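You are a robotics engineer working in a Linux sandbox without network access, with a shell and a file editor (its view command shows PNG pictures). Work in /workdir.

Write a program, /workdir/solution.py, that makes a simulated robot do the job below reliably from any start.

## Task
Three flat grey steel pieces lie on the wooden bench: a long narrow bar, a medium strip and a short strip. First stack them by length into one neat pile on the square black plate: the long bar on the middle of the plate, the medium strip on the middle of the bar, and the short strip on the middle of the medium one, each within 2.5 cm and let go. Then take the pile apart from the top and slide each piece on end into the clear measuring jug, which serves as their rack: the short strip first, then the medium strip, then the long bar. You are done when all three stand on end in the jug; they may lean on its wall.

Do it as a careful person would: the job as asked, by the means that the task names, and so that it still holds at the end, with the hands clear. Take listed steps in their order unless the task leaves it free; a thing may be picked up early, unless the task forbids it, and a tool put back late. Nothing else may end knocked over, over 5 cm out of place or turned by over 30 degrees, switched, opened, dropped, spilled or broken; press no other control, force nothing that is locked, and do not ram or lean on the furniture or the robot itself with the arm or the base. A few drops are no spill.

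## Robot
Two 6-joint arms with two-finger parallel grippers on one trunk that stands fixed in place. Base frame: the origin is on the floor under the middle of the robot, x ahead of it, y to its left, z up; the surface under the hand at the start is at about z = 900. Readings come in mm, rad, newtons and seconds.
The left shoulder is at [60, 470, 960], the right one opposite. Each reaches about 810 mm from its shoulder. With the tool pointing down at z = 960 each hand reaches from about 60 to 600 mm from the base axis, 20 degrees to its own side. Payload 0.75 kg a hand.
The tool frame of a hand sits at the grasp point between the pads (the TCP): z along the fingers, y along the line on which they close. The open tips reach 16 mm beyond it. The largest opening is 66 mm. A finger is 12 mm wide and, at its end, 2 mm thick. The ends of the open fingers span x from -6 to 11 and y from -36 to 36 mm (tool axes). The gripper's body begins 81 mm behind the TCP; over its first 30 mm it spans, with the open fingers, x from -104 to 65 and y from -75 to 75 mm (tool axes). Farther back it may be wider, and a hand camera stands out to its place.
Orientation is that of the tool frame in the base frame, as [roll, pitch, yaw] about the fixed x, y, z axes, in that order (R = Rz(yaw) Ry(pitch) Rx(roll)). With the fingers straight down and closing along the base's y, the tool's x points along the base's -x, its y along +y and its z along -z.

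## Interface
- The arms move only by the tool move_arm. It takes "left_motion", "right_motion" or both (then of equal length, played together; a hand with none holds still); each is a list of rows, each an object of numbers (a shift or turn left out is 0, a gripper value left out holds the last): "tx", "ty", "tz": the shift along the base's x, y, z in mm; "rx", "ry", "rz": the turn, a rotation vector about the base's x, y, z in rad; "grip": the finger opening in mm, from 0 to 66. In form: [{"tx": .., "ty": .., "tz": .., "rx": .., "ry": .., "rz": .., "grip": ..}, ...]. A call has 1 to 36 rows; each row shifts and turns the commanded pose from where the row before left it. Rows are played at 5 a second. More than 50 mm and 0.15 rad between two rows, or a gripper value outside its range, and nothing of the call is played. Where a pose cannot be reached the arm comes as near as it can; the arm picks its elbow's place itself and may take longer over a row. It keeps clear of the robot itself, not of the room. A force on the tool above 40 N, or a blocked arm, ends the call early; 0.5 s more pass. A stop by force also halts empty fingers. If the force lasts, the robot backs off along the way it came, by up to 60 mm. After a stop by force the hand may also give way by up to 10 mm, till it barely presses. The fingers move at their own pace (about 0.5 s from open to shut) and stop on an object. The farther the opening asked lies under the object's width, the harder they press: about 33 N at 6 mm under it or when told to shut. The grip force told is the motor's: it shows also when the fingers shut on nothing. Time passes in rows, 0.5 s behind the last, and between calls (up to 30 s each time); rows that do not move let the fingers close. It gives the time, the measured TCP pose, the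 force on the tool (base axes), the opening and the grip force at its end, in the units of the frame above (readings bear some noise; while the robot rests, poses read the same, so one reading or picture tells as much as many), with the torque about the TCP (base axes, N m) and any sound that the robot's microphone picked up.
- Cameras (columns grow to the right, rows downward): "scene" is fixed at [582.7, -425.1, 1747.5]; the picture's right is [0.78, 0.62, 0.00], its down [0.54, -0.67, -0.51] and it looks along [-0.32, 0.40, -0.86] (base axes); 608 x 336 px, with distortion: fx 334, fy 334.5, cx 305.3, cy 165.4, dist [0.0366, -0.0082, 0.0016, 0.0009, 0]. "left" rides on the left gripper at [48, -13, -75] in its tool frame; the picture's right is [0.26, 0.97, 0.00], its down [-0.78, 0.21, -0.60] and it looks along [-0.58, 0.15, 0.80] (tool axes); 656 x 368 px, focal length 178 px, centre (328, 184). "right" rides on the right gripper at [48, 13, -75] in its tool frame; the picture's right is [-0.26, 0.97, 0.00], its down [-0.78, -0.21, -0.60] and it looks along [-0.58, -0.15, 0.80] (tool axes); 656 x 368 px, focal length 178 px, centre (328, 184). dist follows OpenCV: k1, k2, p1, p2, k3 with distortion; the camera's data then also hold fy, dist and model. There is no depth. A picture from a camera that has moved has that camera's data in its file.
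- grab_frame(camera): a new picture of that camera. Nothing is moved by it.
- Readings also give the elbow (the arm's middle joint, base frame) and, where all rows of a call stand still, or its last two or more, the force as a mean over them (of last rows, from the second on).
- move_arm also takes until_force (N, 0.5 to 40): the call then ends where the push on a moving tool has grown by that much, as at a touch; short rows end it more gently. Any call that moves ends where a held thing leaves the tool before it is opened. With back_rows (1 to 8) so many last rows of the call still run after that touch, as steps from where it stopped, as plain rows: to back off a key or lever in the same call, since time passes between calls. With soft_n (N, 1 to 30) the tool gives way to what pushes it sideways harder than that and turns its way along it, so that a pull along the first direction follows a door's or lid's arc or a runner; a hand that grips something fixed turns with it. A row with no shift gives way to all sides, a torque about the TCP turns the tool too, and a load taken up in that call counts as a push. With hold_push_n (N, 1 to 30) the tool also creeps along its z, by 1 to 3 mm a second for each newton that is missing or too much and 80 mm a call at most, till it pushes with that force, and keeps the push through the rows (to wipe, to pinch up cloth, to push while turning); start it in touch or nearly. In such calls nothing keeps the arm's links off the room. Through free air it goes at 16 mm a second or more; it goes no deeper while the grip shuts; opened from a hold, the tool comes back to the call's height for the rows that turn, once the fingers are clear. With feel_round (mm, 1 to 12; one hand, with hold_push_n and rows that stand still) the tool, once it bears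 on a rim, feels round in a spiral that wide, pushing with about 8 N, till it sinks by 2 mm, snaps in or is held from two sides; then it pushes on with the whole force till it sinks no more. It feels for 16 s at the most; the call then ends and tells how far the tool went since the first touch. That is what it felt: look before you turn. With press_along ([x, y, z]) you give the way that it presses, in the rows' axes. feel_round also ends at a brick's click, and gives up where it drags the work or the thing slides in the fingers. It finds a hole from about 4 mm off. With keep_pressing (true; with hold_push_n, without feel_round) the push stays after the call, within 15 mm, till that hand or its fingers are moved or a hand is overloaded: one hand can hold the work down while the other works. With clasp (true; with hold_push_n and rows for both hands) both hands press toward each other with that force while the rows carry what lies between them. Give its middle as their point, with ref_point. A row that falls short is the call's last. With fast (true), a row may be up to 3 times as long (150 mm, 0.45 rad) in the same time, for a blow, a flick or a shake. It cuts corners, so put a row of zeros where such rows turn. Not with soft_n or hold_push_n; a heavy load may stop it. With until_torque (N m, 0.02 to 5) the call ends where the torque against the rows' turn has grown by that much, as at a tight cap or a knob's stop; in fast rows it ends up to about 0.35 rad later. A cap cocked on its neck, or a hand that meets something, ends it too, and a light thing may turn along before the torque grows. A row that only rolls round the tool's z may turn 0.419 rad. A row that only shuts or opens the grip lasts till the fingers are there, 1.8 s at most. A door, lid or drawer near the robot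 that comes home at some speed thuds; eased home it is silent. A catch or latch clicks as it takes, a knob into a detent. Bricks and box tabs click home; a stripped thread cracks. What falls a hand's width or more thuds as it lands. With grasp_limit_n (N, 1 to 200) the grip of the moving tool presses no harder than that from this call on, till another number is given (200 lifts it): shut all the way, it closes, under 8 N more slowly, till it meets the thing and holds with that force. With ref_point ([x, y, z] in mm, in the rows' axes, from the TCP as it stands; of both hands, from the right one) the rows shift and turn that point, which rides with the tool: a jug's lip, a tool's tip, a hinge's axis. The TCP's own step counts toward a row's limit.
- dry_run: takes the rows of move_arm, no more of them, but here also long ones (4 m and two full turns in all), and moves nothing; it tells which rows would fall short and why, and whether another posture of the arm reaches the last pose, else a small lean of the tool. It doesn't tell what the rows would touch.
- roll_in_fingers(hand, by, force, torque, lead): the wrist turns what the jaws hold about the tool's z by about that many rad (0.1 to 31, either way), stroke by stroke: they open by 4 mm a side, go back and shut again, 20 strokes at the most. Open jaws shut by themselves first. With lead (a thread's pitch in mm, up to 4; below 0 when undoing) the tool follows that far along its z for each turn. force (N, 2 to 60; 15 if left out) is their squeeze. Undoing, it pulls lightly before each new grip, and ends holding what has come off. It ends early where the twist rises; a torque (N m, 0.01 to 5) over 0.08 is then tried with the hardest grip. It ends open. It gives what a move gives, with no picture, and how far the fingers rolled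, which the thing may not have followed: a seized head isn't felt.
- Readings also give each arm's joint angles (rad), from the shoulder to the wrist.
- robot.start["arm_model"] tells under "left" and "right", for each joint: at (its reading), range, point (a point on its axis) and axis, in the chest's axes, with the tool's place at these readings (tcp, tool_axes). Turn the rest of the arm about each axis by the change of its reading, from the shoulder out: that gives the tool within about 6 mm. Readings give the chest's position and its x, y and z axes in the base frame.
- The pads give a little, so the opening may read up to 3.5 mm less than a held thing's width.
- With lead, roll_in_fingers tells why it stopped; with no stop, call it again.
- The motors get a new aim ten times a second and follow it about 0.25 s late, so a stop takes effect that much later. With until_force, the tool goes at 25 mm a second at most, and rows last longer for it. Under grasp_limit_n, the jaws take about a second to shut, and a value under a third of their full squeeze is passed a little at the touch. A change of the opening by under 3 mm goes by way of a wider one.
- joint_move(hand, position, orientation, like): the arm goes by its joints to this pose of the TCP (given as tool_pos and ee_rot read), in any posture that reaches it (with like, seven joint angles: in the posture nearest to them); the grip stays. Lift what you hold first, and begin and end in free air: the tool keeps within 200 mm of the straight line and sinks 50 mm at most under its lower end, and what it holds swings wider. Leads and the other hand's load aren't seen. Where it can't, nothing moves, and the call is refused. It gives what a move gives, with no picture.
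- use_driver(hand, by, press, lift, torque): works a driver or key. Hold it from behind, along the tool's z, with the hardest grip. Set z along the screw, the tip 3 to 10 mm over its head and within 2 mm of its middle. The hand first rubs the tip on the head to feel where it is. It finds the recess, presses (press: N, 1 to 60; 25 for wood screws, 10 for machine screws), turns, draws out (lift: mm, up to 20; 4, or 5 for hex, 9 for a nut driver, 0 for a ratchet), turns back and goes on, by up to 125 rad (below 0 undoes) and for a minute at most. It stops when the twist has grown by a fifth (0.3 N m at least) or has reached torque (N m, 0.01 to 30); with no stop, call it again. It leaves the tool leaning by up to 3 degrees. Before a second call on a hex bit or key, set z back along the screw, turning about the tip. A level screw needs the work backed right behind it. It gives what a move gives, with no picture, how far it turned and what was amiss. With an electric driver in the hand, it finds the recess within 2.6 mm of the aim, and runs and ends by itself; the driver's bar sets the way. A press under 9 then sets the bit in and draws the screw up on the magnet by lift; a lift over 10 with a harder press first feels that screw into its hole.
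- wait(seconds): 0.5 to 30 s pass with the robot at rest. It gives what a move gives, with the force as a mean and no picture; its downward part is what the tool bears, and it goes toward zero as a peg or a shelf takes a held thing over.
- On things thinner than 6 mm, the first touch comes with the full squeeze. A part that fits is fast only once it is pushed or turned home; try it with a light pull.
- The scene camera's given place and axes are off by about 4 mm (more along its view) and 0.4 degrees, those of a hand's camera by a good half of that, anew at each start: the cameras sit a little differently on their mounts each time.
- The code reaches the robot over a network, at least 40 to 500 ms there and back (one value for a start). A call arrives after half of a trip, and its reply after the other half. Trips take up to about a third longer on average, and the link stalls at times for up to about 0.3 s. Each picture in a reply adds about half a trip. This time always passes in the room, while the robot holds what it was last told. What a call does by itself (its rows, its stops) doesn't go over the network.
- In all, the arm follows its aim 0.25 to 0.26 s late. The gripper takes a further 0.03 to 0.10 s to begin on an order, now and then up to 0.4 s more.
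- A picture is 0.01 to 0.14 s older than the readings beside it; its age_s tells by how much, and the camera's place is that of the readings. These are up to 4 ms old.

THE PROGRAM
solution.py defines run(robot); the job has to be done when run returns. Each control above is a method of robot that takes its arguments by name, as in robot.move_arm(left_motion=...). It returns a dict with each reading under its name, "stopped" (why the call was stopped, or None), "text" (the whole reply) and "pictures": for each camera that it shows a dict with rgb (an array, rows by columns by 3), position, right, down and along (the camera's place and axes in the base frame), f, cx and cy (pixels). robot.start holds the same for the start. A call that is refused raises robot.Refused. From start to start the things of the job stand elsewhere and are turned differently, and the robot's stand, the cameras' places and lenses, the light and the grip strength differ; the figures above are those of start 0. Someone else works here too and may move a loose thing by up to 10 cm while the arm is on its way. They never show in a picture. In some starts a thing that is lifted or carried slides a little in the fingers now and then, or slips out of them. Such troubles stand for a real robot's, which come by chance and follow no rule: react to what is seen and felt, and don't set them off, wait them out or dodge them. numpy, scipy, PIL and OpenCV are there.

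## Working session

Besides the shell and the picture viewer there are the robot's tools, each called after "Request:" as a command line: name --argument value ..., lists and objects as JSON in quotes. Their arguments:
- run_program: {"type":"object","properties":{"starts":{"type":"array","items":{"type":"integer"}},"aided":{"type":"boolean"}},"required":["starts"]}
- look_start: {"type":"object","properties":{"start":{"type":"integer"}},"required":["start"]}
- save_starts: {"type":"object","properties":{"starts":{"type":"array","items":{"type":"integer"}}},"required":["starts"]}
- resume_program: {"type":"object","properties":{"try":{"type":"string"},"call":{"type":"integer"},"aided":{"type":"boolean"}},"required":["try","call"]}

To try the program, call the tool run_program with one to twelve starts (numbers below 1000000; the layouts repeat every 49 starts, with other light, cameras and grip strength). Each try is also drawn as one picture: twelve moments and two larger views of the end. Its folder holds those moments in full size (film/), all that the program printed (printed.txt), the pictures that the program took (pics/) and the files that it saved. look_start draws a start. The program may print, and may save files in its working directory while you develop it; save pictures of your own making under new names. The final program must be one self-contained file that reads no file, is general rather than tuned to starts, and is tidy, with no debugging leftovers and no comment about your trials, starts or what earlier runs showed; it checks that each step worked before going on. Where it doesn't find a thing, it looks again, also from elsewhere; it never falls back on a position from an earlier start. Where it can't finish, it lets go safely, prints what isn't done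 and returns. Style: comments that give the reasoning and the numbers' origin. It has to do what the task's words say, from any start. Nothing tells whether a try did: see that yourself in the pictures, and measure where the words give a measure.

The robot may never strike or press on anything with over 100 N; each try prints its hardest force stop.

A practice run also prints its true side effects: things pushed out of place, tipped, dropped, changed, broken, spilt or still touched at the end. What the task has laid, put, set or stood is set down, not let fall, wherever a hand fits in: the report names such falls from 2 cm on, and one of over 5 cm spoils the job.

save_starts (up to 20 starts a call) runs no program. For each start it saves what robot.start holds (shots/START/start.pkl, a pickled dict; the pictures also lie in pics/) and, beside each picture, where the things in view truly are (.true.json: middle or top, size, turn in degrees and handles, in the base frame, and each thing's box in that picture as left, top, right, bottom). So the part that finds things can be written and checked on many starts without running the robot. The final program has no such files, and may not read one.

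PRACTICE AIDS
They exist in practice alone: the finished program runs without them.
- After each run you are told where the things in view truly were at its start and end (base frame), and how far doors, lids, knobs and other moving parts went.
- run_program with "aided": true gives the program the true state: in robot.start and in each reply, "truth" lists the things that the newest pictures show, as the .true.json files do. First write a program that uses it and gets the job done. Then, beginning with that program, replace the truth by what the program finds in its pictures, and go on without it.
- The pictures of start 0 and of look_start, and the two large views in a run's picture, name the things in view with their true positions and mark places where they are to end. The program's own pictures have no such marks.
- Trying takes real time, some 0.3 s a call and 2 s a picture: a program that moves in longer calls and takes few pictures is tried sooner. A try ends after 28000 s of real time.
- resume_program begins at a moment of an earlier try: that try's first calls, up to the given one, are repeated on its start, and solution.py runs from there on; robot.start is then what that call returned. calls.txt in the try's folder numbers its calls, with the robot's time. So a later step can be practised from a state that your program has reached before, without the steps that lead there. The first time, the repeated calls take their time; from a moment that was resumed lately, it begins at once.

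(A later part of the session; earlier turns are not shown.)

```bash
cd /workdir; cat src/p3.py
```

```text
# ---------------------------------------------------------------------------------- planning

# Costs are counted so that LIMIT is what cannot be done, and a second handling costs RELAY.
LIMIT, RELAY = 100.0, 40.0
TILTS = np.arange(-20, 46, 5) * DEG
HOVER = 45.0  # how far back along the fingers the hand stops for a last look
RUN_UP = 20.0  # how far from a piece's edge slanting fingertips can come down to push it
# The pieces are 8 or 10 thick; on a pile the fingertips stay this far above the one below.
SPARE = 2.3
# How far from its end a piece is pinched to let it swivel. More is safer against slipping, but the
# fingers then go deeper into the jug, and the weight has less leverage.
INSET = {SHORT: 20.0, MEDIUM: 28.0, BAR: 55.0}
HANG = 15 * DEG  # how far short of the vertical the pads' friction leaves a piece that hangs
# Where a piece's foot and the pinch on it go, from the jug's axis away from the hand. Down the middle
# the fingers have most room, and at this lean each piece settles against the far wall. The foot of
# the next one slides down its face, swivelling in the fingers, so that they come to lean like books.
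FOOT, PINCH = -12.0, 8.0
# The gripper's rail, the housing ahead of it, and the camera behind.
HAND_BODY = np.concatenate([block((-25, 25), (-75, 75), (-81, -115), (2, 7, 2)),
                            block((-104, -60), (-25, 25), (-81, -135), (2, 3, 2)),
                            block((42, 65), (-30, 30), (-68, -111), (2, 3, 2))])
CAMERA_EDGE = block((65, 65), (-30, 30), (-68, -68), (1, 3, 1))  # the body's lowest part under a tilt


def over(value, easy, limit):
    """A cost that is 0 up to `easy` and reaches LIMIT at `limit`."""
    return LIMIT * np.maximum((value - easy) / (limit - easy), 0) ** 2


def outside(*beyond):
    """The signed distance to a box, from how far a point lies beyond it in each direction."""
    return np.sqrt(sum(np.maximum(b, 0) ** 2 for b in beyond)) + np.minimum(np.maximum.reduce(beyond), 0)


def hand_points(opening):
    z = np.arange(16, -66, -9.0)
    x0, x1, _, y = (np.interp(-z, -FINGER[:, 0], FINGER[:, k]) for k in range(1, 5))
    return np.concatenate([HAND_BODY] + [np.stack([x, side * (opening / 2 + y), z], -1)
                                         for x in (x0, x1) for side in (-1, 1)])


def backed_off(T, distance):
    return shifted(T, -np.asarray(distance)[..., None] * T[..., :3, 2])


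def pinch(place, height, flip, tilt, offset):
    """The pose that pinches a piece `offset` ahead of its middle with the fingertips at `height`."""
    yaw = place[..., 2] + flip
    T = hand_pose(place * [1, 1, 0] + heading(yaw) * np.asarray(offset)[..., None], yaw, tilt, Held.TIPS)
    return shifted(T, UP * (height - tip_height(T))[..., None])


class Planner:
    """Chooses grips, places and ways by what they cost in reach and in room around the jug."""

    def __init__(self, world):
        self.world = world
        self.random = np.random.default_rng(0)
        self.bare = None  # where the bench is free, in squares of 10 mm

    # -- single poses

    def jug_distance(self, points, hollow=False):
        world = self.world
        if JUG not in world.lying:  # not found yet: keep above the height of its rim
            return outside(points[..., 2] - JUG_RIM, 200 - points[..., 0])
        x, y, z = np.moveaxis(points - world.frame(JUG)[:3, 3], -1, 0)
        radius = np.hypot(x, y)
        wall = radius - jug_radius(np.minimum(z, JUG_RIM))
        distance = outside(np.abs(wall + WALL / 2) - WALL / 2 if hollow else wall, z - max(JUG_RIM, world.jug_content))
        aside = np.abs(wrap(BEARINGS[:, None] - BEARINGS[world.handle_bearings()])).min(1)
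        index = np.round(np.arctan2(y, x) / BEARINGS[1]).astype(int)
        for half_turns, reach, low, high in ((0, HANDLE_REACH, 930, 1041), (1, SPOUT_REACH, 1025, JUG_RIM)):
            k = (index + half_turns * len(BEARINGS) // 2) % len(BEARINGS)
            out = radius * np.cos(aside)[k]
            distance = np.minimum(distance, outside(np.maximum(out - reach, RIM_RADIUS - out),
                                                    radius * np.sin(aside)[k] - 12, np.maximum(z - high, low - z)))
        return distance

    def room(self, side, T, opening, held=None, hollow=False):
        """The least distance of the hand, its load and the arm from the jug."""
        arm = self.world.arms[side]
        points = hand_points(opening)
        if held:
            points = np.concatenate([points, carry(held.frame, body(held.name, (9, 2, 1)))])
        wrist, elbow = arm.wrist(T)[..., None, :], arm.elbow(arm.joints(T))[..., None, :]
        links = np.concatenate([wrist + np.linspace(0, 1, 9)[:, None] * (elbow - wrist),
                                wrist + np.array([[35.0], [70.0]]) * T[..., None, :3, 2],
                                elbow + np.array([[0.15], [0.3], [0.45]]) * (arm.shoulder - elbow)], -2)
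        return np.minimum(self.jug_distance(carry(T, points), hollow).min(-1),
                          self.jug_distance(links).min(-1) - 38)  # the links' radius

    def strain(self, side, T):
        """The cost of coming near a joint's stop, a straight wrist or a straight elbow.

        With the elbow bent by under 45 degrees, friction alone reads as nearly the 40 N that stop
        a move; and once it is straight, rows no longer bend it again.
        """
        arm = self.world.arms[side]
        _, rise, elbow, roll, bend, spin = np.moveaxis(self.world.joints(side, T), -1, 0) / DEG
        to_wrist = arm.wrist(T) - arm.shoulder
        return (over(rise, 18, 10.5) + over(elbow, 52, 20) + over(elbow, 28, 21) + over(elbow, 135, 155)
                + over(length(to_wrist), arm.upper + arm.fore - 5, arm.upper + arm.fore + 15)
                + over(length(to_wrist[..., :2]), 150, 80) + over(bend, 28, 12) + over(bend, 114, 125)
                + over(np.abs(roll), 110, 160) + over(np.abs(spin), 120, 168))

    def cost(self, side, T, opening, held=None, hollow=False, room=28.0):
        cost = np.array(self.strain(side, T))
        near = cost < 4 * LIMIT  # the rest is out of the question anyway
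        cost[near] += over(self.room(side, T[near], opening, held, hollow), room, -5 if hollow else 2)
        lowest = carry(T[near], CAMERA_EDGE)
        cost[near] += over((lowest[..., 2] - self.world.ground(lowest)).min(-1), 5, -5)
        if held:  # the pads hold 0.09 N m or more, which is the bar's weight 18 mm off them
            cost += over(length((T[..., :3, :3] @ (held.frame[:3, 3] - Held.TIPS))[..., :2]), 14, 40)
        return cost

    def hovering(self, side, T, opening, held=None):
        """The cost of poses that the hand comes to along its fingers."""
        return np.maximum(self.cost(side, T, opening, held), self.cost(side, backed_off(T, HOVER), opening, held))

    # -- grips and places

    def tip_level(self, name):
        """The height that the fingertips go down to beside a piece."""
        under = self.world.lying[name][0]
        return under if under < BENCH + 0.5 else under + SPARE

    def finger_room(self, name, T):
        """How much free space lies beside a piece where the fingers come down, on either side."""
        along, side, gap = grid([-14, 0, 12], [1, -1], np.arange(1, 25))
        yaw = yaw_and_tilt(T)[0]
        points = carry(pose(turn(2, yaw), carry(T, Held.TIPS[None])[..., 0, :]),
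                       np.stack([along, side * (SIZE[name][1] / 2 + gap), 0 * gap], -1))
        free = self.world.ground(points, [name]) < self.tip_level(name) + 0.5
        return np.cumprod(free.reshape(yaw.shape + (3, 2, 24)).all(-3), -1).sum(-1)

    def grips(self, side, name, places, height, offset):
        """The poses and costs of pinching a piece at `places`: by place, by side and by tilt."""
        T = pinch(np.asarray(places)[..., None, None, :], height, np.array([[0], [np.pi]]), TILTS, offset)
        cost = self.hovering(side, T, min(SIZE[name][1] + 16, OPEN))
        # Nearly upright fingers hold best, and the camera sees most.
        return T, cost + ((TILTS - 10 * DEG) / (8 * DEG)) ** 2

    def picks(self, side, name, offset):
        """Like grips, for a piece as it lies among its neighbours."""
        T, cost = self.grips(side, name, self.world.place(name), self.tip_level(name), offset)
        return T, cost + over(self.finger_room(name, T).min(-1), 17, 5)

    def end_offset(self, name):
        return INSET[name] - SIZE[name][0] / 2

    def crowding(self, name, places, but=()):
        """The cost of laying a piece at `places` for how near it comes to other things."""
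        points = carry(pose(turn(2, places[..., 2]), places * [1, 1, 0] + UP * (BENCH + 35)), body(name, (12, 3, 1)))
        cost = over(self.jug_distance(points).min(-1), 25, 3)
        for other in self.world.flat_things([name, *but]):
            cost = cost + over(self.world.gap(other, points).min(-1), 26, 5)
        return cost

    def pile_height(self, name):
        """The height of a piece's underside in the finished pile."""
        return BENCH + SIZE[PLATE][2] + sum(SIZE[n][2] for n in PIECES[:PIECES.index(name)])

    def map_bench(self, picture):
        """Note where the bench is free but for the job's flat things, by a scene picture."""
        points = np.stack(np.meshgrid(np.arange(80) * 10, np.arange(-60, 61) * 10, BENCH, indexing="ij"), -1)[:, :, 0]
        pixels = picture.pixels(self.world.camera(picture), points)
        wood = (picture.grey(sample(picture.rgb, pixels)) < 0.5) & (sample(picture.blind(None, [], 0), pixels) < 0.2)
        self.bare = wood | (self.world.ground(points, margin=14) > BENCH)

    def bare_share(self, points):
        """The share of the points (..., k, 3) that lie on free bench."""
        x, y = np.round(points[..., 0] / 10).astype(int), np.round(points[..., 1] / 10).astype(int) + 60
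        return self.bare[np.clip(x, 0, 79), np.clip(y, 0, 120)].mean(-1)

    def footprint(self, name, places, grown):
        return carry(pose(turn(2, places[..., 2]), places * [1, 1, 0]), body(name, (9, 3, 1), grown))

    def free_spots(self, name, near):
        """Places on bare wood, amid the things, where a piece can lie; the nearest first."""
        spots = np.stack(grid(np.arange(320, 621, 30), np.arange(-400, 441, 30), np.arange(0, 180, 30) * DEG), -1)
        spots = spots[(self.crowding(name, spots) < 1) & (self.bare_share(self.footprint(name, spots, 12.0)) > 0.93)]
        if not len(spots):
            raise Stuck(f"there is no room to lay the {name} down")
        return spots[np.argsort(length(spots[:, :2] - near[:2]))[:700]]

    def laying(self, side, held, spots):
        """How a piece in the hand is laid on the spots, either way round.

        Returns the poses that hold it flat there, those that stand it on its foot first, and the costs.
        """
        spots = spots[:, None] + np.array([[0], [np.pi]]) * UP
        if not held.hangs:
            flat = pinch(spots, BENCH, 0.0, held.swing + np.pi / 2, -held.ahead)
            return flat, None, self.hovering(side, flat, OPEN, held)
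        flat = pinch(spots[..., None, :], BENCH, 0.0, TILTS, -held.ahead)
        cost = self.hovering(side, flat, OPEN) + np.abs(TILTS - 15 * DEG) * 10
        flat = np.take_along_axis(flat, cost.argmin(-1)[..., None, None, None], -3)[..., 0, :, :]
        feet = spots * [1, 1, 0] + heading(spots[..., 2]) * SIZE[held.name][0] / 2 + UP * (BENCH + 2)
        upright = hand_pose(feet, spots[..., 2], held.swing + HANG, held.foot)
        return flat, upright, cost.min(-1) + self.cost(side, shifted(upright, 30 * UP), SIZE[held.name][1], held)

    def shoves(self, name):
        """Pushes on the middle of each edge: where the fingertips begin, their shift, and the place reached."""
        place = self.world.place(name)
        edge, distance = grid(range(4), [30, 60, 90, 130])
        way, distance = heading(place[2] + edge * np.pi / 2), distance[:, None]
        behind = np.where(edge % 2, SIZE[name][1], SIZE[name][0])[:, None] / 2 + RUN_UP
        return place * [1, 1, 0] - way * behind, way * (distance + RUN_UP - 6), place + way * distance

    def shoving(self, side, name):
        """The first poses and the costs of the shoves, with shut fingers: by shove, by yaw and by tilt."""
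        world = self.world
        starts, shifts, ends = self.shoves(name)
        yaws = world.arms[side].bearing(world.place(name)) + np.arange(-4, 5)[:, None] * 25 * DEG
        T = pinch(starts[:, None, None], BENCH, yaws, TILTS[::2], 0.0)
        cost = np.maximum.reduce([self.hovering(side, shifted(T, part * shifts[:, None, None]), 0.0)
                                  for part in (0, 0.5, 1)]) + ((TILTS[::2] - 10 * DEG) / (10 * DEG)) ** 2
        # The fingers need bare bench, and the piece must not come nearer to anything on its way.
        tips = starts[:, None] + ring(12.0, BENCH, 8)
        free = (world.ground(tips, [name]) == BENCH).all(-1) & (self.bare_share(tips) > 0.6)
        way = world.place(name) + np.linspace(0, 1, 6)[:, None, None] * (ends - world.place(name))
        crowding = self.crowding(name, way)
        free &= (crowding.max(0) < max(crowding[0, 0] + 10, 50)) & (self.bare_share(self.footprint(name, ends, 0.0)) > 0.8)
        return T, cost + np.where(free, crowding[-1] + length(shifts) / 10, np.inf)[:, None, None]

    def relay(self, name, onward):
        """The best first move of a piece toward a place from which it can go on at the cost `onward`.

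        It is carried by its middle, or hanging by its end, or shoved. Returns the cost in all, the arm,
        the kind of move, its detail, and the free spots with the cost of going on from each.
        """
        place, end = self.world.place(name), self.end_offset(name)
        spots = self.free_spots(name, place)
        count, places = len(spots), np.concatenate([spots, self.shoves(name)[2]])
        swings = np.array([10, 30]) * DEG
        middles, ends, hanging = {}, {}, {}
        for side in self.world.arms:
            middles[side] = self.grips(side, name, places, BENCH, 0.0)[1].min(-2)
            ends[side] = self.grips(side, name, places, BENCH, end)[1].min((-2, -1))
            hanging[side] = np.array([self.laying(side, Held(name, s, -end, 0.0), spots)[2].min(-1) for s in swings])
        # A place may also serve as the start of further moves. A piece held by its middle keeps the
        # hand's tilt; one held by its end does not, but standing it up is as much trouble again.
        ahead = onward(places) + np.zeros(len(places))
        for side in 2 * list(self.world.arms):
            by_tilt = (middles[side] + ahead[:, None])[:count].min(0)
            ahead = np.minimum.reduce([ahead, RELAY + (middles[side] + by_tilt).min(-1),
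                                       2 * RELAY + ends[side] + (hanging[side] + ahead[:count]).min()])
        ahead, shoved = ahead[:count] + np.abs(wrap(spots[:, 2] - place[2], np.pi)) * 2, ahead[count:]
        choices, far = [], length((spots - place)[:, :2]) / 40
        for side in self.world.arms:
            by_tilt = (middles[side][:count] + (ahead + far)[:, None]).min(0)
            by_swing = (hanging[side] + ahead + far).min(-1)
            choices += [((self.picks(side, name, 0.0)[1] + by_tilt).min(), side, "middle", by_tilt),
                        (self.picks(side, name, end)[1].min() + RELAY + by_swing.min(), side, "end", swings[by_swing.argmin()])]
            if self.world.lying[name][0] == BENCH:
                by_shove = self.shoving(side, name)[1].min((-2, -1)) + shoved
                choices.append((by_shove.min() + RELAY, side, "shove", by_shove.argmin()))
        return *min(choices, key=lambda choice: choice[0]), spots, ahead

    def piling(self, side, name, place):
        """The cost of putting a piece on the pile, by the tilt of the hand."""
        return self.grips(side, name, place, self.pile_height(name), 0.0)[1].min(-2)

    def pile_yaw(self):
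        """The pile's direction that makes building it and taking it apart cheapest."""
        world = self.world
        places = np.stack(grid(*world.place(PLATE)[:2, None], np.arange(0, 180, 6) * DEG), -1)
        total = self.crowding(BAR, places, [PLATE])
        racking = {side: self.rack_yaw(side)[0] for side in world.arms}
        for name in PIECES:
            height = self.pile_height(name)
            pick = {side: self.picks(side, name, 0.0)[1].min(-2) for side in world.arms}
            put = {side: self.piling(side, name, places) for side in world.arms}
            any_put = np.minimum.reduce([cost.min(-1) for cost in put.values()])
            relayed = RELAY + min(min(cost.min() for cost in pick.values()), LIMIT) + any_put
            total += np.minimum.reduce([(pick[side] + put[side]).min(-1) for side in world.arms] + [relayed])
            for side in world.arms:
                end = self.grips(side, name, places, height + SPARE, self.end_offset(name))[1].min((-2, -1))
                racking[side] = racking[side] + np.minimum(end, RELAY + any_put)
        return places[np.argmin(total + np.minimum.reduce(list(racking.values()))), 2]

    # -- standing a piece up and into the jug

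    @staticmethod
    def arc(grip, reach, share, tilt):
        """Poses that raise a pinched end until the piece hangs, while the hand tilts to `tilt`.

        With `share` 1 the hand swings about the far end, `reach` away; with less, that end
        slides along. The last two of the twelve poses lift it off.
        """
        yaw, first = yaw_and_tilt(grip)
        part = np.arange(1, 13) / 12
        angle = np.minimum(part * 1.2, 1) * 65 * DEG
        height = reach * np.sin(angle) + np.maximum(part * 6 - 5, 0) * (reach * (1 - np.sin(65 * DEG)) + 22)
        ahead = np.asarray(share)[..., None] * reach * (1 - np.cos(angle))
        points = carry(grip, Held.TIPS[None]) + heading(yaw) * ahead[..., None] + UP * height[:, None]
        return hand_pose(points, yaw, first + (np.asarray(tilt)[..., None] - first) * part, Held.TIPS)

    def lift(self, side, name, grip, swing):
        """The best arc from a grip, which comes as near to the swing wanted as there is room for."""
        share, tilt = grid([0.9, 0.6, 0.3, 0, -0.4], np.linspace(yaw_and_tilt(grip)[1], swing + HANG, 5))
        arcs = self.arc(grip, SIZE[name][0] - INSET[name], share, tilt)
        cost = self.cost(side, arcs, SIZE[name][1]).mean(-1) + 8 * (0.9 - share) + 6 * np.abs(swing + HANG - tilt)
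        return arcs[np.argmin(cost)]

    def retilt(self, side, T, held, tilt):
        """A pose near T, as high or higher, in which the hand can take on this tilt."""
        ahead, aside, higher, turned = grid([-60, 0, 50, 100], [-60, 0, 60], [0, 40, 80, 130], np.arange(-3, 4) * 15 * DEG)
        yaw = yaw_and_tilt(T)[0]
        shift = np.stack([ahead, aside, higher], -1)
        poses = hand_pose(carry(T, Held.TIPS[None]) + shift @ turn(2, yaw).T, yaw + turned, tilt, Held.TIPS)
        hanging = Held(held.name, tilt - HANG, held.ahead, held.above)
        cost = self.cost(side, poses, SIZE[held.name][1], hanging, room=40) + length(shift) / 10 + np.abs(turned) * 10
        return poses[np.argmin(cost)]

    def in_jug(self, held, yaw, height, entry_lean, foot=FOOT):
        """Poses that have a hanging piece's foot at these heights on its way into the jug."""
        lean = (PINCH - foot) / (SIZE[held.name][0] - INSET[held.name])
        part = np.clip((np.asarray(height) - JUG_FLOOR) / (JUG_RIM + 25 - JUG_FLOOR), 0, 1)
        points = self.world.frame(JUG)[:3, 3] + heading(yaw) * foot + UP * np.asarray(height)[..., None]
        return hand_pose(points, yaw, held.swing - lean - (entry_lean - lean) * part, held.foot)

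    def slide_in(self, side, held, yaw):
        """The cost of sliding a hanging piece into the jug, and the lean at which it enters.

        Far from the shoulder the hand cannot get high enough over the jug, so the foot goes first.
        """
        entries = np.arange(0, -41, -8) * DEG
        T = self.in_jug(held, np.asarray(yaw)[..., None, None], np.linspace(JUG_FLOOR, JUG_RIM + 30, 5), entries[:, None])
        cost = self.cost(side, T, SIZE[held.name][1] + 6, held, hollow=True, room=12).max(-1) - entries * 25
        return cost.min(-1), entries[np.argmin(cost, -1)]

    def best_swing(self, side, name, yaw):
        """The swing at which a piece goes into the jug best, and the cost of that."""
        swings = np.arange(20, 66, 5) * DEG
        cost = np.array([self.slide_in(side, Held(name, s, -self.end_offset(name), 0.0), yaw)[0] + s * 20 for s in swings])
        return cost.min(0), swings[np.argmin(cost, 0)]

    def rack_yaw(self, side):
        """The cost of racking all three with this arm, and the hand's heading for it."""
        yaws = self.world.arms[side].bearing(self.world.place(JUG)) + np.arange(-4, 5) * 12 * DEG
        cost = sum(self.best_swing(side, name, yaws)[0] for name in PIECES) + np.abs(np.arange(-4, 5))
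        return cost.min(), yaws[np.argmin(cost)]

    # -- viewpoints and ways

    def floor_room(self, T, held):
        """How high the fingertips and their load are over the flat things."""
        points = FINGERTIP[2:4] if not held else np.concatenate([FINGERTIP[2:4], carry(held.frame, body(held.name, (3, 2, 1)))])
        points = carry(T, points)
        return (points[..., 2] - self.world.ground(points, margin=45)).min(-1)

    @staticmethod
    def astray(T, held):
        """The cost of leaving the bench's middle, for the robot's mast or for the clutter at the back."""
        if not held:
            return over(length(T[..., :2, 3]), 240, 130)
        points = carry(T @ held.frame, body(held.name, (3, 1, 1)))
        return over(points[..., 1, 0], 320, 120) + over(points[..., 0].max(-1), 660, 860)

    def viewpoint(self, side, point, held, opening, avoid=()):
        """A pose from which the hand's camera sees `point`, unlike the views in `avoid`."""
        arm = self.world.arms[side]
        # The fingers hide the picture's lower half, and a load its middle.
        distance, aside, turned, tilt = grid([230, 280, 340, 420], np.array([-35, 35] if held else [-30, 0, 30]) * DEG,
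                                             np.arange(-2, 3) * 22 * DEG, np.arange(-10, 51, 10) * DEG)
        sight = np.stack([-0.17 * np.cos(aside), np.sin(aside), np.cos(aside)], -1)
        T = hand_pose(point, arm.bearing(point) + turned, tilt, arm.mount[:3, 3] + sight * distance[:, None])
        cost = (self.cost(side, T, opening, held, room=60) + over(self.floor_room(T, held), 50, 15) + self.astray(T, held)
                + distance / 40 + np.abs(aside) * 4 + np.abs(turned) * 4 + (tilt / (20 * DEG)) ** 2)
        for other in avoid:
            cost += 40 * np.exp(-(length(T[:, :3, 3] - other[:3, 3]) / 150) ** 2)
        best = np.argmin(cost)
        return T[best] if cost[best] < LIMIT else None

    def route(self, side, start, goal, held, opening):
        """A smooth way from one pose to another, as closely spaced poses.

        It is a Bezier curve in radius, bearing and height about the shoulder, and in the hand's
        yaw and tilt. Its three inner points are found by trying ever smaller random changes.
        """
        arm = self.world.arms[side]

        def polar(T):
            yaw, tilt = yaw_and_tilt(T)
            bearing = arm.bearing(T[:3, 3])
            return np.array([length((T[:3, 3] - arm.shoulder)[:2]), bearing, T[2, 3], wrap(yaw - bearing), tilt])

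        ends = np.array([polar(start), polar(goal)])

        def curve(inner, count):
            t = np.linspace(0, 1, count)[:, None]
            weights = np.array([1, 4, 6, 4, 1]) * t ** np.arange(5) * (1 - t) ** np.arange(4, -1, -1)
            radius, bearing, z, spin, tilt = np.moveaxis(weights[:, 1:4] @ inner + weights[:, ::4] @ ends, -1, 0)
            points = arm.shoulder * [1, 1, 0] + heading(bearing) * radius[..., None] + UP * z[..., None]
            return hand_pose(points, bearing + spin, tilt)

        def trouble(T):
            return (self.cost(side, T, opening, held, room=60) + over(self.floor_room(T, held), 32, 2)
                    + self.astray(T, held))

        def price(inner):
            T = curve(inner, 24)
            steps, cost = strides(T), trouble(T)
            along = 1 + np.minimum(cost[..., 1:] + cost[..., :-1], 5000) / 12
            if held:  # and low, in case it slips
                along = along + np.maximum(T[..., 1:, 2, 3] - max(ends[:, 2]), 0) / 200
            return (steps * along).sum(-1) + cost.max(-1)

        straight = ends[0] + np.array([[0.25], [0.5], [0.75]]) * (ends[1] - ends[0])
        best = straight
        if trouble(curve(straight, 24)).max() > 3 and apart(start, goal) > 30:
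            size = np.array([90, 0.12, 90, 0.25, 0.25])
            higher, nearer, tilted = grid([0, 60, 150, 250, 380], [0, -100, -220, 120], [0, 0.35])
            tried = straight + np.stack([nearer, 0 * higher, higher, 0 * higher, tilted], -1)[:, None]
            for scale in (1, 0.8, 0.6, 0.45, 0.3, 0.2, 0.12):
                elite = tried[np.argsort(price(tried))[:4]]
                tried = np.concatenate([elite, np.repeat(elite, 20, 0) + scale * size * self.random.normal(size=(80, 3, 5))
                                        * (self.random.random((80, 3, 5)) < 0.5)])
            best = tried[np.argmin(price(tried))]
        way = curve(best, 401)
        cost = trouble(way[::5])
        if cost.max() > 1.3 * max(cost[0], cost[-1], LIMIT):
            raise Stuck(f"the {side} arm has no free way")
        return way
```

```bash
cd /workdir; sed -n 1,340p src/p4.py
```

```text
# ------------------------------------------------------------------------------------ moving

FIRM = 200.0  # as a limit on the grip this means none
# Grips under which a piece swivels, yet which bear five times its weight.
LOOSE = {SHORT: 12.0, MEDIUM: 14.0, BAR: 15.0}


class Hand:
    """Moves one arm through true poses.

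    Rows shift the arm's aim, and a joint follows only once the aim leads it by enough to overcome
    its friction; on turning back that costs up to 25 mm at the hand. So the rows add that lead, and
    each call starts from the pose that was read, which makes up for what the last one has missed.
    """

    def __init__(self, robot, planner, side):
        self.robot, self.planner, self.world, self.side = robot, planner, planner.world, side
        self.arm, self.width = self.world.arms[side], robot.start[side + "_gripper_width"]
        self.aim = self.angles + self.slack(self.angles)[1]
        # Out of the other arm's way and out of the scene camera's view of the bench.
        self.home = hand_pose(np.array([300, 560 if side == "left" else -560, 1180]), 0.0, 20 * DEG)

    @property
    def pose(self):
        return self.world.true_pose(self.side, self.world.readings[self.side])

    @property
    def held(self):
        return self.world.loads[self.side]

    @held.setter
    def held(self, held):
        self.world.loads[self.side] = held

    @property
    def angles(self):
        return self.arm.joints(self.world.readings[self.side])

    def slack(self, angles):
        """The lead that sets each joint moving, and the sag; both as the joint readings show them.

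        The shoulder's grow with the reach. The leads are taken a sixth short, so as not to overshoot.
        """
        reach = length((self.arm.wrist(self.arm.tool(angles)) - self.arm.shoulder)[:2]) / 600
        return (np.array([3.1, 3.5 + 18 * reach, 8.0, 3.0, 4.2, 3.4]) / 1000,
                np.array([0, (45 if self.held else 34) * reach, 0, 0, 0, 0]) / 1000)

    def call(self, rows, driven=0.0, **options):
        """Play rows, and return why they were stopped, if they were.

        `driven` is 1 or -1 for each joint that the rows end by turning that way.
        """
        try:
            reply = self.robot.move_arm(**{self.side + "_motion": rows}, **options)
        except self.robot.Refused as refusal:
            raise Stuck(f"a move was refused: {refusal}")
        stopped = reply["stopped"]
        if stopped:  # give the fingers time to shut, if they have lost their load
            reply = self.robot.wait(seconds=1)
        self.world.readings = {side: arm.reading(reply) for side, arm in self.world.arms.items()}
        self.width = reply[self.side + "_gripper_width"]
        band, sag = self.slack(self.angles)
        lead = -band if stopped else np.where(driven, driven * band, np.clip(self.aim - self.angles - sag, -band, band))
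        self.aim = self.angles + sag + lead
        if self.held and not self.holds(self.held.name):
            name = self.held.name
            self.world.lose(name, (self.pose @ self.held.frame)[:3, 3])
            self.held = None
            raise Stuck(f"the {name} has slipped out of the fingers")
        return stopped

    def holds(self, name):
        return -6 < self.width - SIZE[name][1] < 4  # the pads give by up to 3.5

    def grip(self, opening, force=FIRM):
        for _ in range(3):
            if not self.call([{"grip": float(min(opening, OPEN))}], grasp_limit_n=force):
                return
        raise Stuck(f"the {self.side} hand's fingers keep being stopped")

    def advance(self, poses):
        """Go through as many of the poses as fit into a call. Returns their number, or 0 on a stop."""
        angles, rows, count = self.angles, [], 0
        lead = self.aim - angles - self.slack(angles)[1]
        for goal in self.world.joints(self.side, np.asarray(poses)):
            if goal[2] < min(16 * DEG, angles[2] - DEG):
                raise Stuck(f"the {self.side} arm does not reach so far")
            band, sag = self.slack(goal)
            # The lead swings over gradually, so that a joint that all but rests is not shaken.
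            lead = np.clip(lead + 6 * (goal - angles), -band, band)
            start, angles, self.aim = self.aim, goal, goal + sag + lead
            twist = twist_between(self.arm.tool(start), self.arm.tool(self.aim))
            # A stretched arm turns its joints slowly, or their drag would read as a collision.
            pace = np.interp(goal[2], [35 * DEG, 70 * DEG], [0.03, 0.2])
            parts = 1 + int(min(max(length(twist[:3]) / 45, length(twist[3:]) / 0.14,
                                    np.abs(self.aim - start)[:3].max() / pace), 11))
            rows += [dict(zip(("tx", "ty", "tz", "rx", "ry", "rz"), (twist / parts).tolist()))] * parts
            count += 1
            if len(rows) > 24:
                break
        stopped = self.call(rows, np.trunc(lead / band))
        return 0 if stopped or apart(self.pose, poses[count - 1]) > 50 else count

    def play(self, poses):
        """Go through the poses. Friction alone can stop a move, so it takes four stops to give up."""
        poses, stops = np.asarray(poses), 0
        while len(poses):
            count = self.advance(poses)
            if not count:
                stops, count = stops + 1, np.argmin(apart(poses, self.pose))
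            if stops == 4:
                raise Stuck(f"the {self.side} arm is blocked")
            poses = poses[count:]

    def follow(self, way, stride):
        """Go along closely spaced poses, at most `stride` a row, and slower at the ends."""
        steps = strides(way)
        distance, rows = np.r_[0, np.cumsum(steps)], np.r_[0, np.cumsum(steps / stride)]
        part = np.linspace(0, 1, 2 + int(1.4 * rows[-1]))[1:]
        index = np.searchsorted(rows, rows[-1] * (part - 0.4 * np.sin(2 * np.pi * part) / (2 * np.pi)) - 1e-6)
        # The first and last 40 mm are calls of their own, since the tight spots lie there.
        for chunk in np.split(way[index], np.searchsorted(distance[index], [40, max(distance[-1] - 40, 40)])):
            if len(chunk):
                self.play(chunk)

    def slide(self, shift, stride=12.0):
        """Go in a straight line."""
        way = shifted(self.pose, np.linspace(0, 1, 60)[:, None] * shift)
        self.follow(way, stride)
        self.settle(way[-1], 8.0)

    def glide(self, goal):
        """Go slowly and directly to a pose nearby."""
        start = self.pose
        twist = twist_between(start, goal)
        self.follow(np.array([nudged(start, part * twist) for part in np.linspace(0, 1, 60)]), 15.0)

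    def settle(self, goal, tolerance=2.0):
        for _ in range(8):
            if apart(self.pose, goal) < tolerance:
                break
            self.play([goal])

    def travel(self, goal):
        way = self.planner.route(self.side, self.pose, goal, self.held, self.width)
        room = self.planner.room(self.side, way[1::4], self.width, self.held)
        self.follow(way, np.repeat(np.clip(room / 2.5, 10, 24 if self.held else 36), 4))
        self.settle(goal, 6.0)

    def back_off(self):
        self.slide(-HOVER * self.pose[:3, 2])

    def park(self):
        if length((self.pose - self.home)[:3, 3]) > 60:
            self.travel(self.home)

    def lower(self, way, probe, beyond, push=3.5):
        """Lower the tool's point `probe` until something bears it, or to `beyond` under its goal.

        `way` gives the pose for each height over the goal. The force reading is mostly friction,
        so a touch is told by the hand staying `push` mm behind its aim, which presses with 2 N a mm.
        Returns the height of the touch over the goal, or None.
        """
        def height(T):
            return carry(T, probe[None])[0, 2] - carry(way(0.0), probe[None])[0, 2]

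        now, lost = height(self.pose), 0.0
        while now > 0.6 - beyond:
            step = min(2.5 if lost else np.clip(now - 6, 2.5, 10.0), now + beyond)
            stopped = not self.advance([way(now - step)])
            gone, now = now - height(self.pose), height(self.pose)
            lost = lost + step - gone if gone < 0.6 * step else 0.0
            # A touch that comes too early has to prove itself by more of a push.
            if step <= 2.5 and gone < 0.35 * step and lost > max(push, min(now, 11)):
                if not stopped:  # a stop has taken the push off already
                    self.call([{"tz": float(lost - 1)}])
                return now
        return None

    def descend(self, goal, beyond):
        """Like lower, along the fingers to the pose `goal`, and straight down past it."""
        def way(height):
            return backed_off(goal, height / -goal[2, 2]) if height > 0 else shifted(goal, UP * height)

        return self.lower(way, Held.TIPS, beyond)

    def picture(self):
        data = self.robot.grab_frame(camera=self.side)["pictures"][self.side]
        return Picture(self.side, data, self.width, self.held)

    def look(self, wanted=()):
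        """Learn from a picture, and return which of the wanted things it shows."""
        picture = self.picture()
        if self.held and self.held.hangs:
            self.gauge(picture)
        return self.world.study(picture, wanted)

    def gauge(self, picture):
        """See how the load hangs. Where the picture does not tell, it is taken to hang as before."""
        swings = self.held.swing + np.arange(-30, 21, 2) * DEG
        picture.held = self.held = self.world.gauge(picture, self.held, swings) or self.held


# ----------------------------------------------------------------------------------- the job

# The job is given up when a step takes so many handlings, or goes wrong so often running in the same way.
HANDLINGS, REPEATS = 40, 6
UNDER = {BAR: PLATE, MEDIUM: BAR, SHORT: MEDIUM}
ENTRY = JUG_RIM + 30 - JUG_FLOOR  # the height over the jug's floor at which a piece waits


class Job:
    """The steps of the job. Each acts on what was last seen, and raises Stuck if that proves wrong."""

    def __init__(self, robot):
        self.robot = robot
        self.world = World({side: Arm(side, robot.start) for side in ("left", "right")})
        self.world.readings = {side: arm.reading(robot.start) for side, arm in self.world.arms.items()}
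        self.planner = Planner(self.world)
        self.hands = {side: Hand(robot, self.planner, side) for side in self.world.arms}
        self.pile_was_built, self.racked = False, []
        self.racking = None  # the arm that fills the jug, and its heading
        self.handle_doubt = 8  # so many of the handle's 72 bearings may stay open

    def use(self, side):
        """The hand on that side, with the other one out of its way."""
        for hand in self.hands.values():
            if hand.side != side:
                hand.park()
        return self.hands.get(side)

    # -- looking

    def overview(self, wanted):
        picture = Picture("scene", self.robot.grab_frame(camera="scene")["pictures"]["scene"])
        seen = self.world.study(picture, wanted)
        if self.planner.bare is None:
            self.planner.map_bench(picture)
        return seen

    def inspect(self, side, point, wanted, views):
        """Look at a point with a hand's camera, from elsewhere than the `views` had so far."""
        hand = self.hands[side]
        view = self.planner.viewpoint(side, np.array([*point[:2], BENCH + 20]), hand.held, hand.width, views)
        if view is None:
            return set()
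        views.append(view)
        self.use(side).travel(view)
        return hand.look(wanted)

    def take_stock(self):
        """Find all things that are not in the jug: by the scene camera, else by those of the hands."""
        world, views = self.world, []
        self.use(None)
        # What is known goes from the bottom up. Of the rest the shortest goes first, for it could
        # pass for a longer one where it ends against something dark.
        wanted = [name for name in dict.fromkeys([*world.lying, PLATE, SHORT, MEDIUM, BAR, JUG])
                  if name not in self.racked]
        seen = self.overview(wanted)

        def missing():  # what lies under a piece that was seen needs no proof of its own
            return [name for name in wanted if name not in seen and name not in self.racked and not (
                name in world.flat_things() and seen.intersection(world.lying_on(name)))]

        for name in missing():
            for side in 2 * list(self.hands):
                if name in missing() and world.place(name).any():
                    seen |= self.inspect(side, world.place(name), [name], views)
        for name in set(missing()).intersection(PIECES):
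            # A piece that was lost over the jug and does not lie beside it is in it.
            if self.racking and length((world.place(name) - world.place(JUG))[:2]) < RIM_RADIUS + 20:
                self.racked.append(name)
                world.jug_content = max(world.jug_content, JUG_FLOOR + SIZE[name][0])
            world.lose(name)
        if missing():
            self.use(None)
            seen |= self.overview(missing())
        for side, sign in (("left", 1), ("right", -1)):
            for x, y in ((400, 100), (550, 100), (400, 330), (550, 330), (270, 200)):
                if missing():
                    seen |= self.inspect(side, (x, sign * y), missing(), views)
        if missing():
            raise Stuck("not found: " + ", ".join(missing()))

    def survey(self):
        """Find the things, and let each hand see them, which shows how its arm errs."""
        self.take_stock()
        world = self.world
        for side in ("right", "left"):
            views, shoulder = [], world.arms[side].shoulder
            for name in sorted(world.flat_things(), key=lambda n: length((world.place(n) - shoulder)[:2])):
                if len(views) < 2:
                    self.inspect(side, world.place(name), [], views)
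        self.study_jug()
        return True

    def study_jug(self):
        """Look at the jug from several sides, until it is clear where its handle points."""
        world, views = self.world, []
        near, far = sorted(self.hands, key=lambda s: length((world.place(JUG) - world.arms[s].shoulder)[:2]))
        for side in (near, near, near, far, far):
            if world.handle_bearings().sum() <= self.handle_doubt:
                return
            self.inspect(side, world.place(JUG), [JUG], views)
        self.handle_doubt = world.handle_bearings().sum() + 4  # more looks would tell no more

    # -- picking up and setting down

    def approach(self, hand, plan, wanted):
        """Hover over the best of the poses from `plan` until a look no longer shifts it.

        Returns that pose, and which of the wanted things were seen.
        """
        goal, seen = None, set()
        for _ in range(5):
            poses, cost = plan()
            poses, cost = poses.reshape(-1, 4, 4), cost.ravel()
            change = 0 * cost if goal is None else apart(poses, goal)
            best = np.argmin(cost + np.minimum(change / 3, 15))
            if cost[best] > 1.5 * LIMIT:
                break
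            if goal is not None and change[best] < 12:
                hand.settle(backed_off(poses[best], HOVER), 3.0)
                return poses[best], seen
            goal = poses[best]
            hand.travel(backed_off(goal, HOVER))
            seen = hand.look(wanted)
            if wanted and not seen:
                seen = self.overview(wanted)
        raise Stuck(f"the {hand.side} hand cannot get to its place")

    def pick(self, side, name, offset, onward=0.0):
        """Pinch a piece `offset` ahead of its middle. `onward` is the cost of each tilt later on."""
        hand, world, planner = self.use(side), self.world, self.planner

        def plan():
            poses, cost = planner.picks(side, name, offset)
            return poses, cost + np.minimum(onward - np.min(onward), LIMIT)
```

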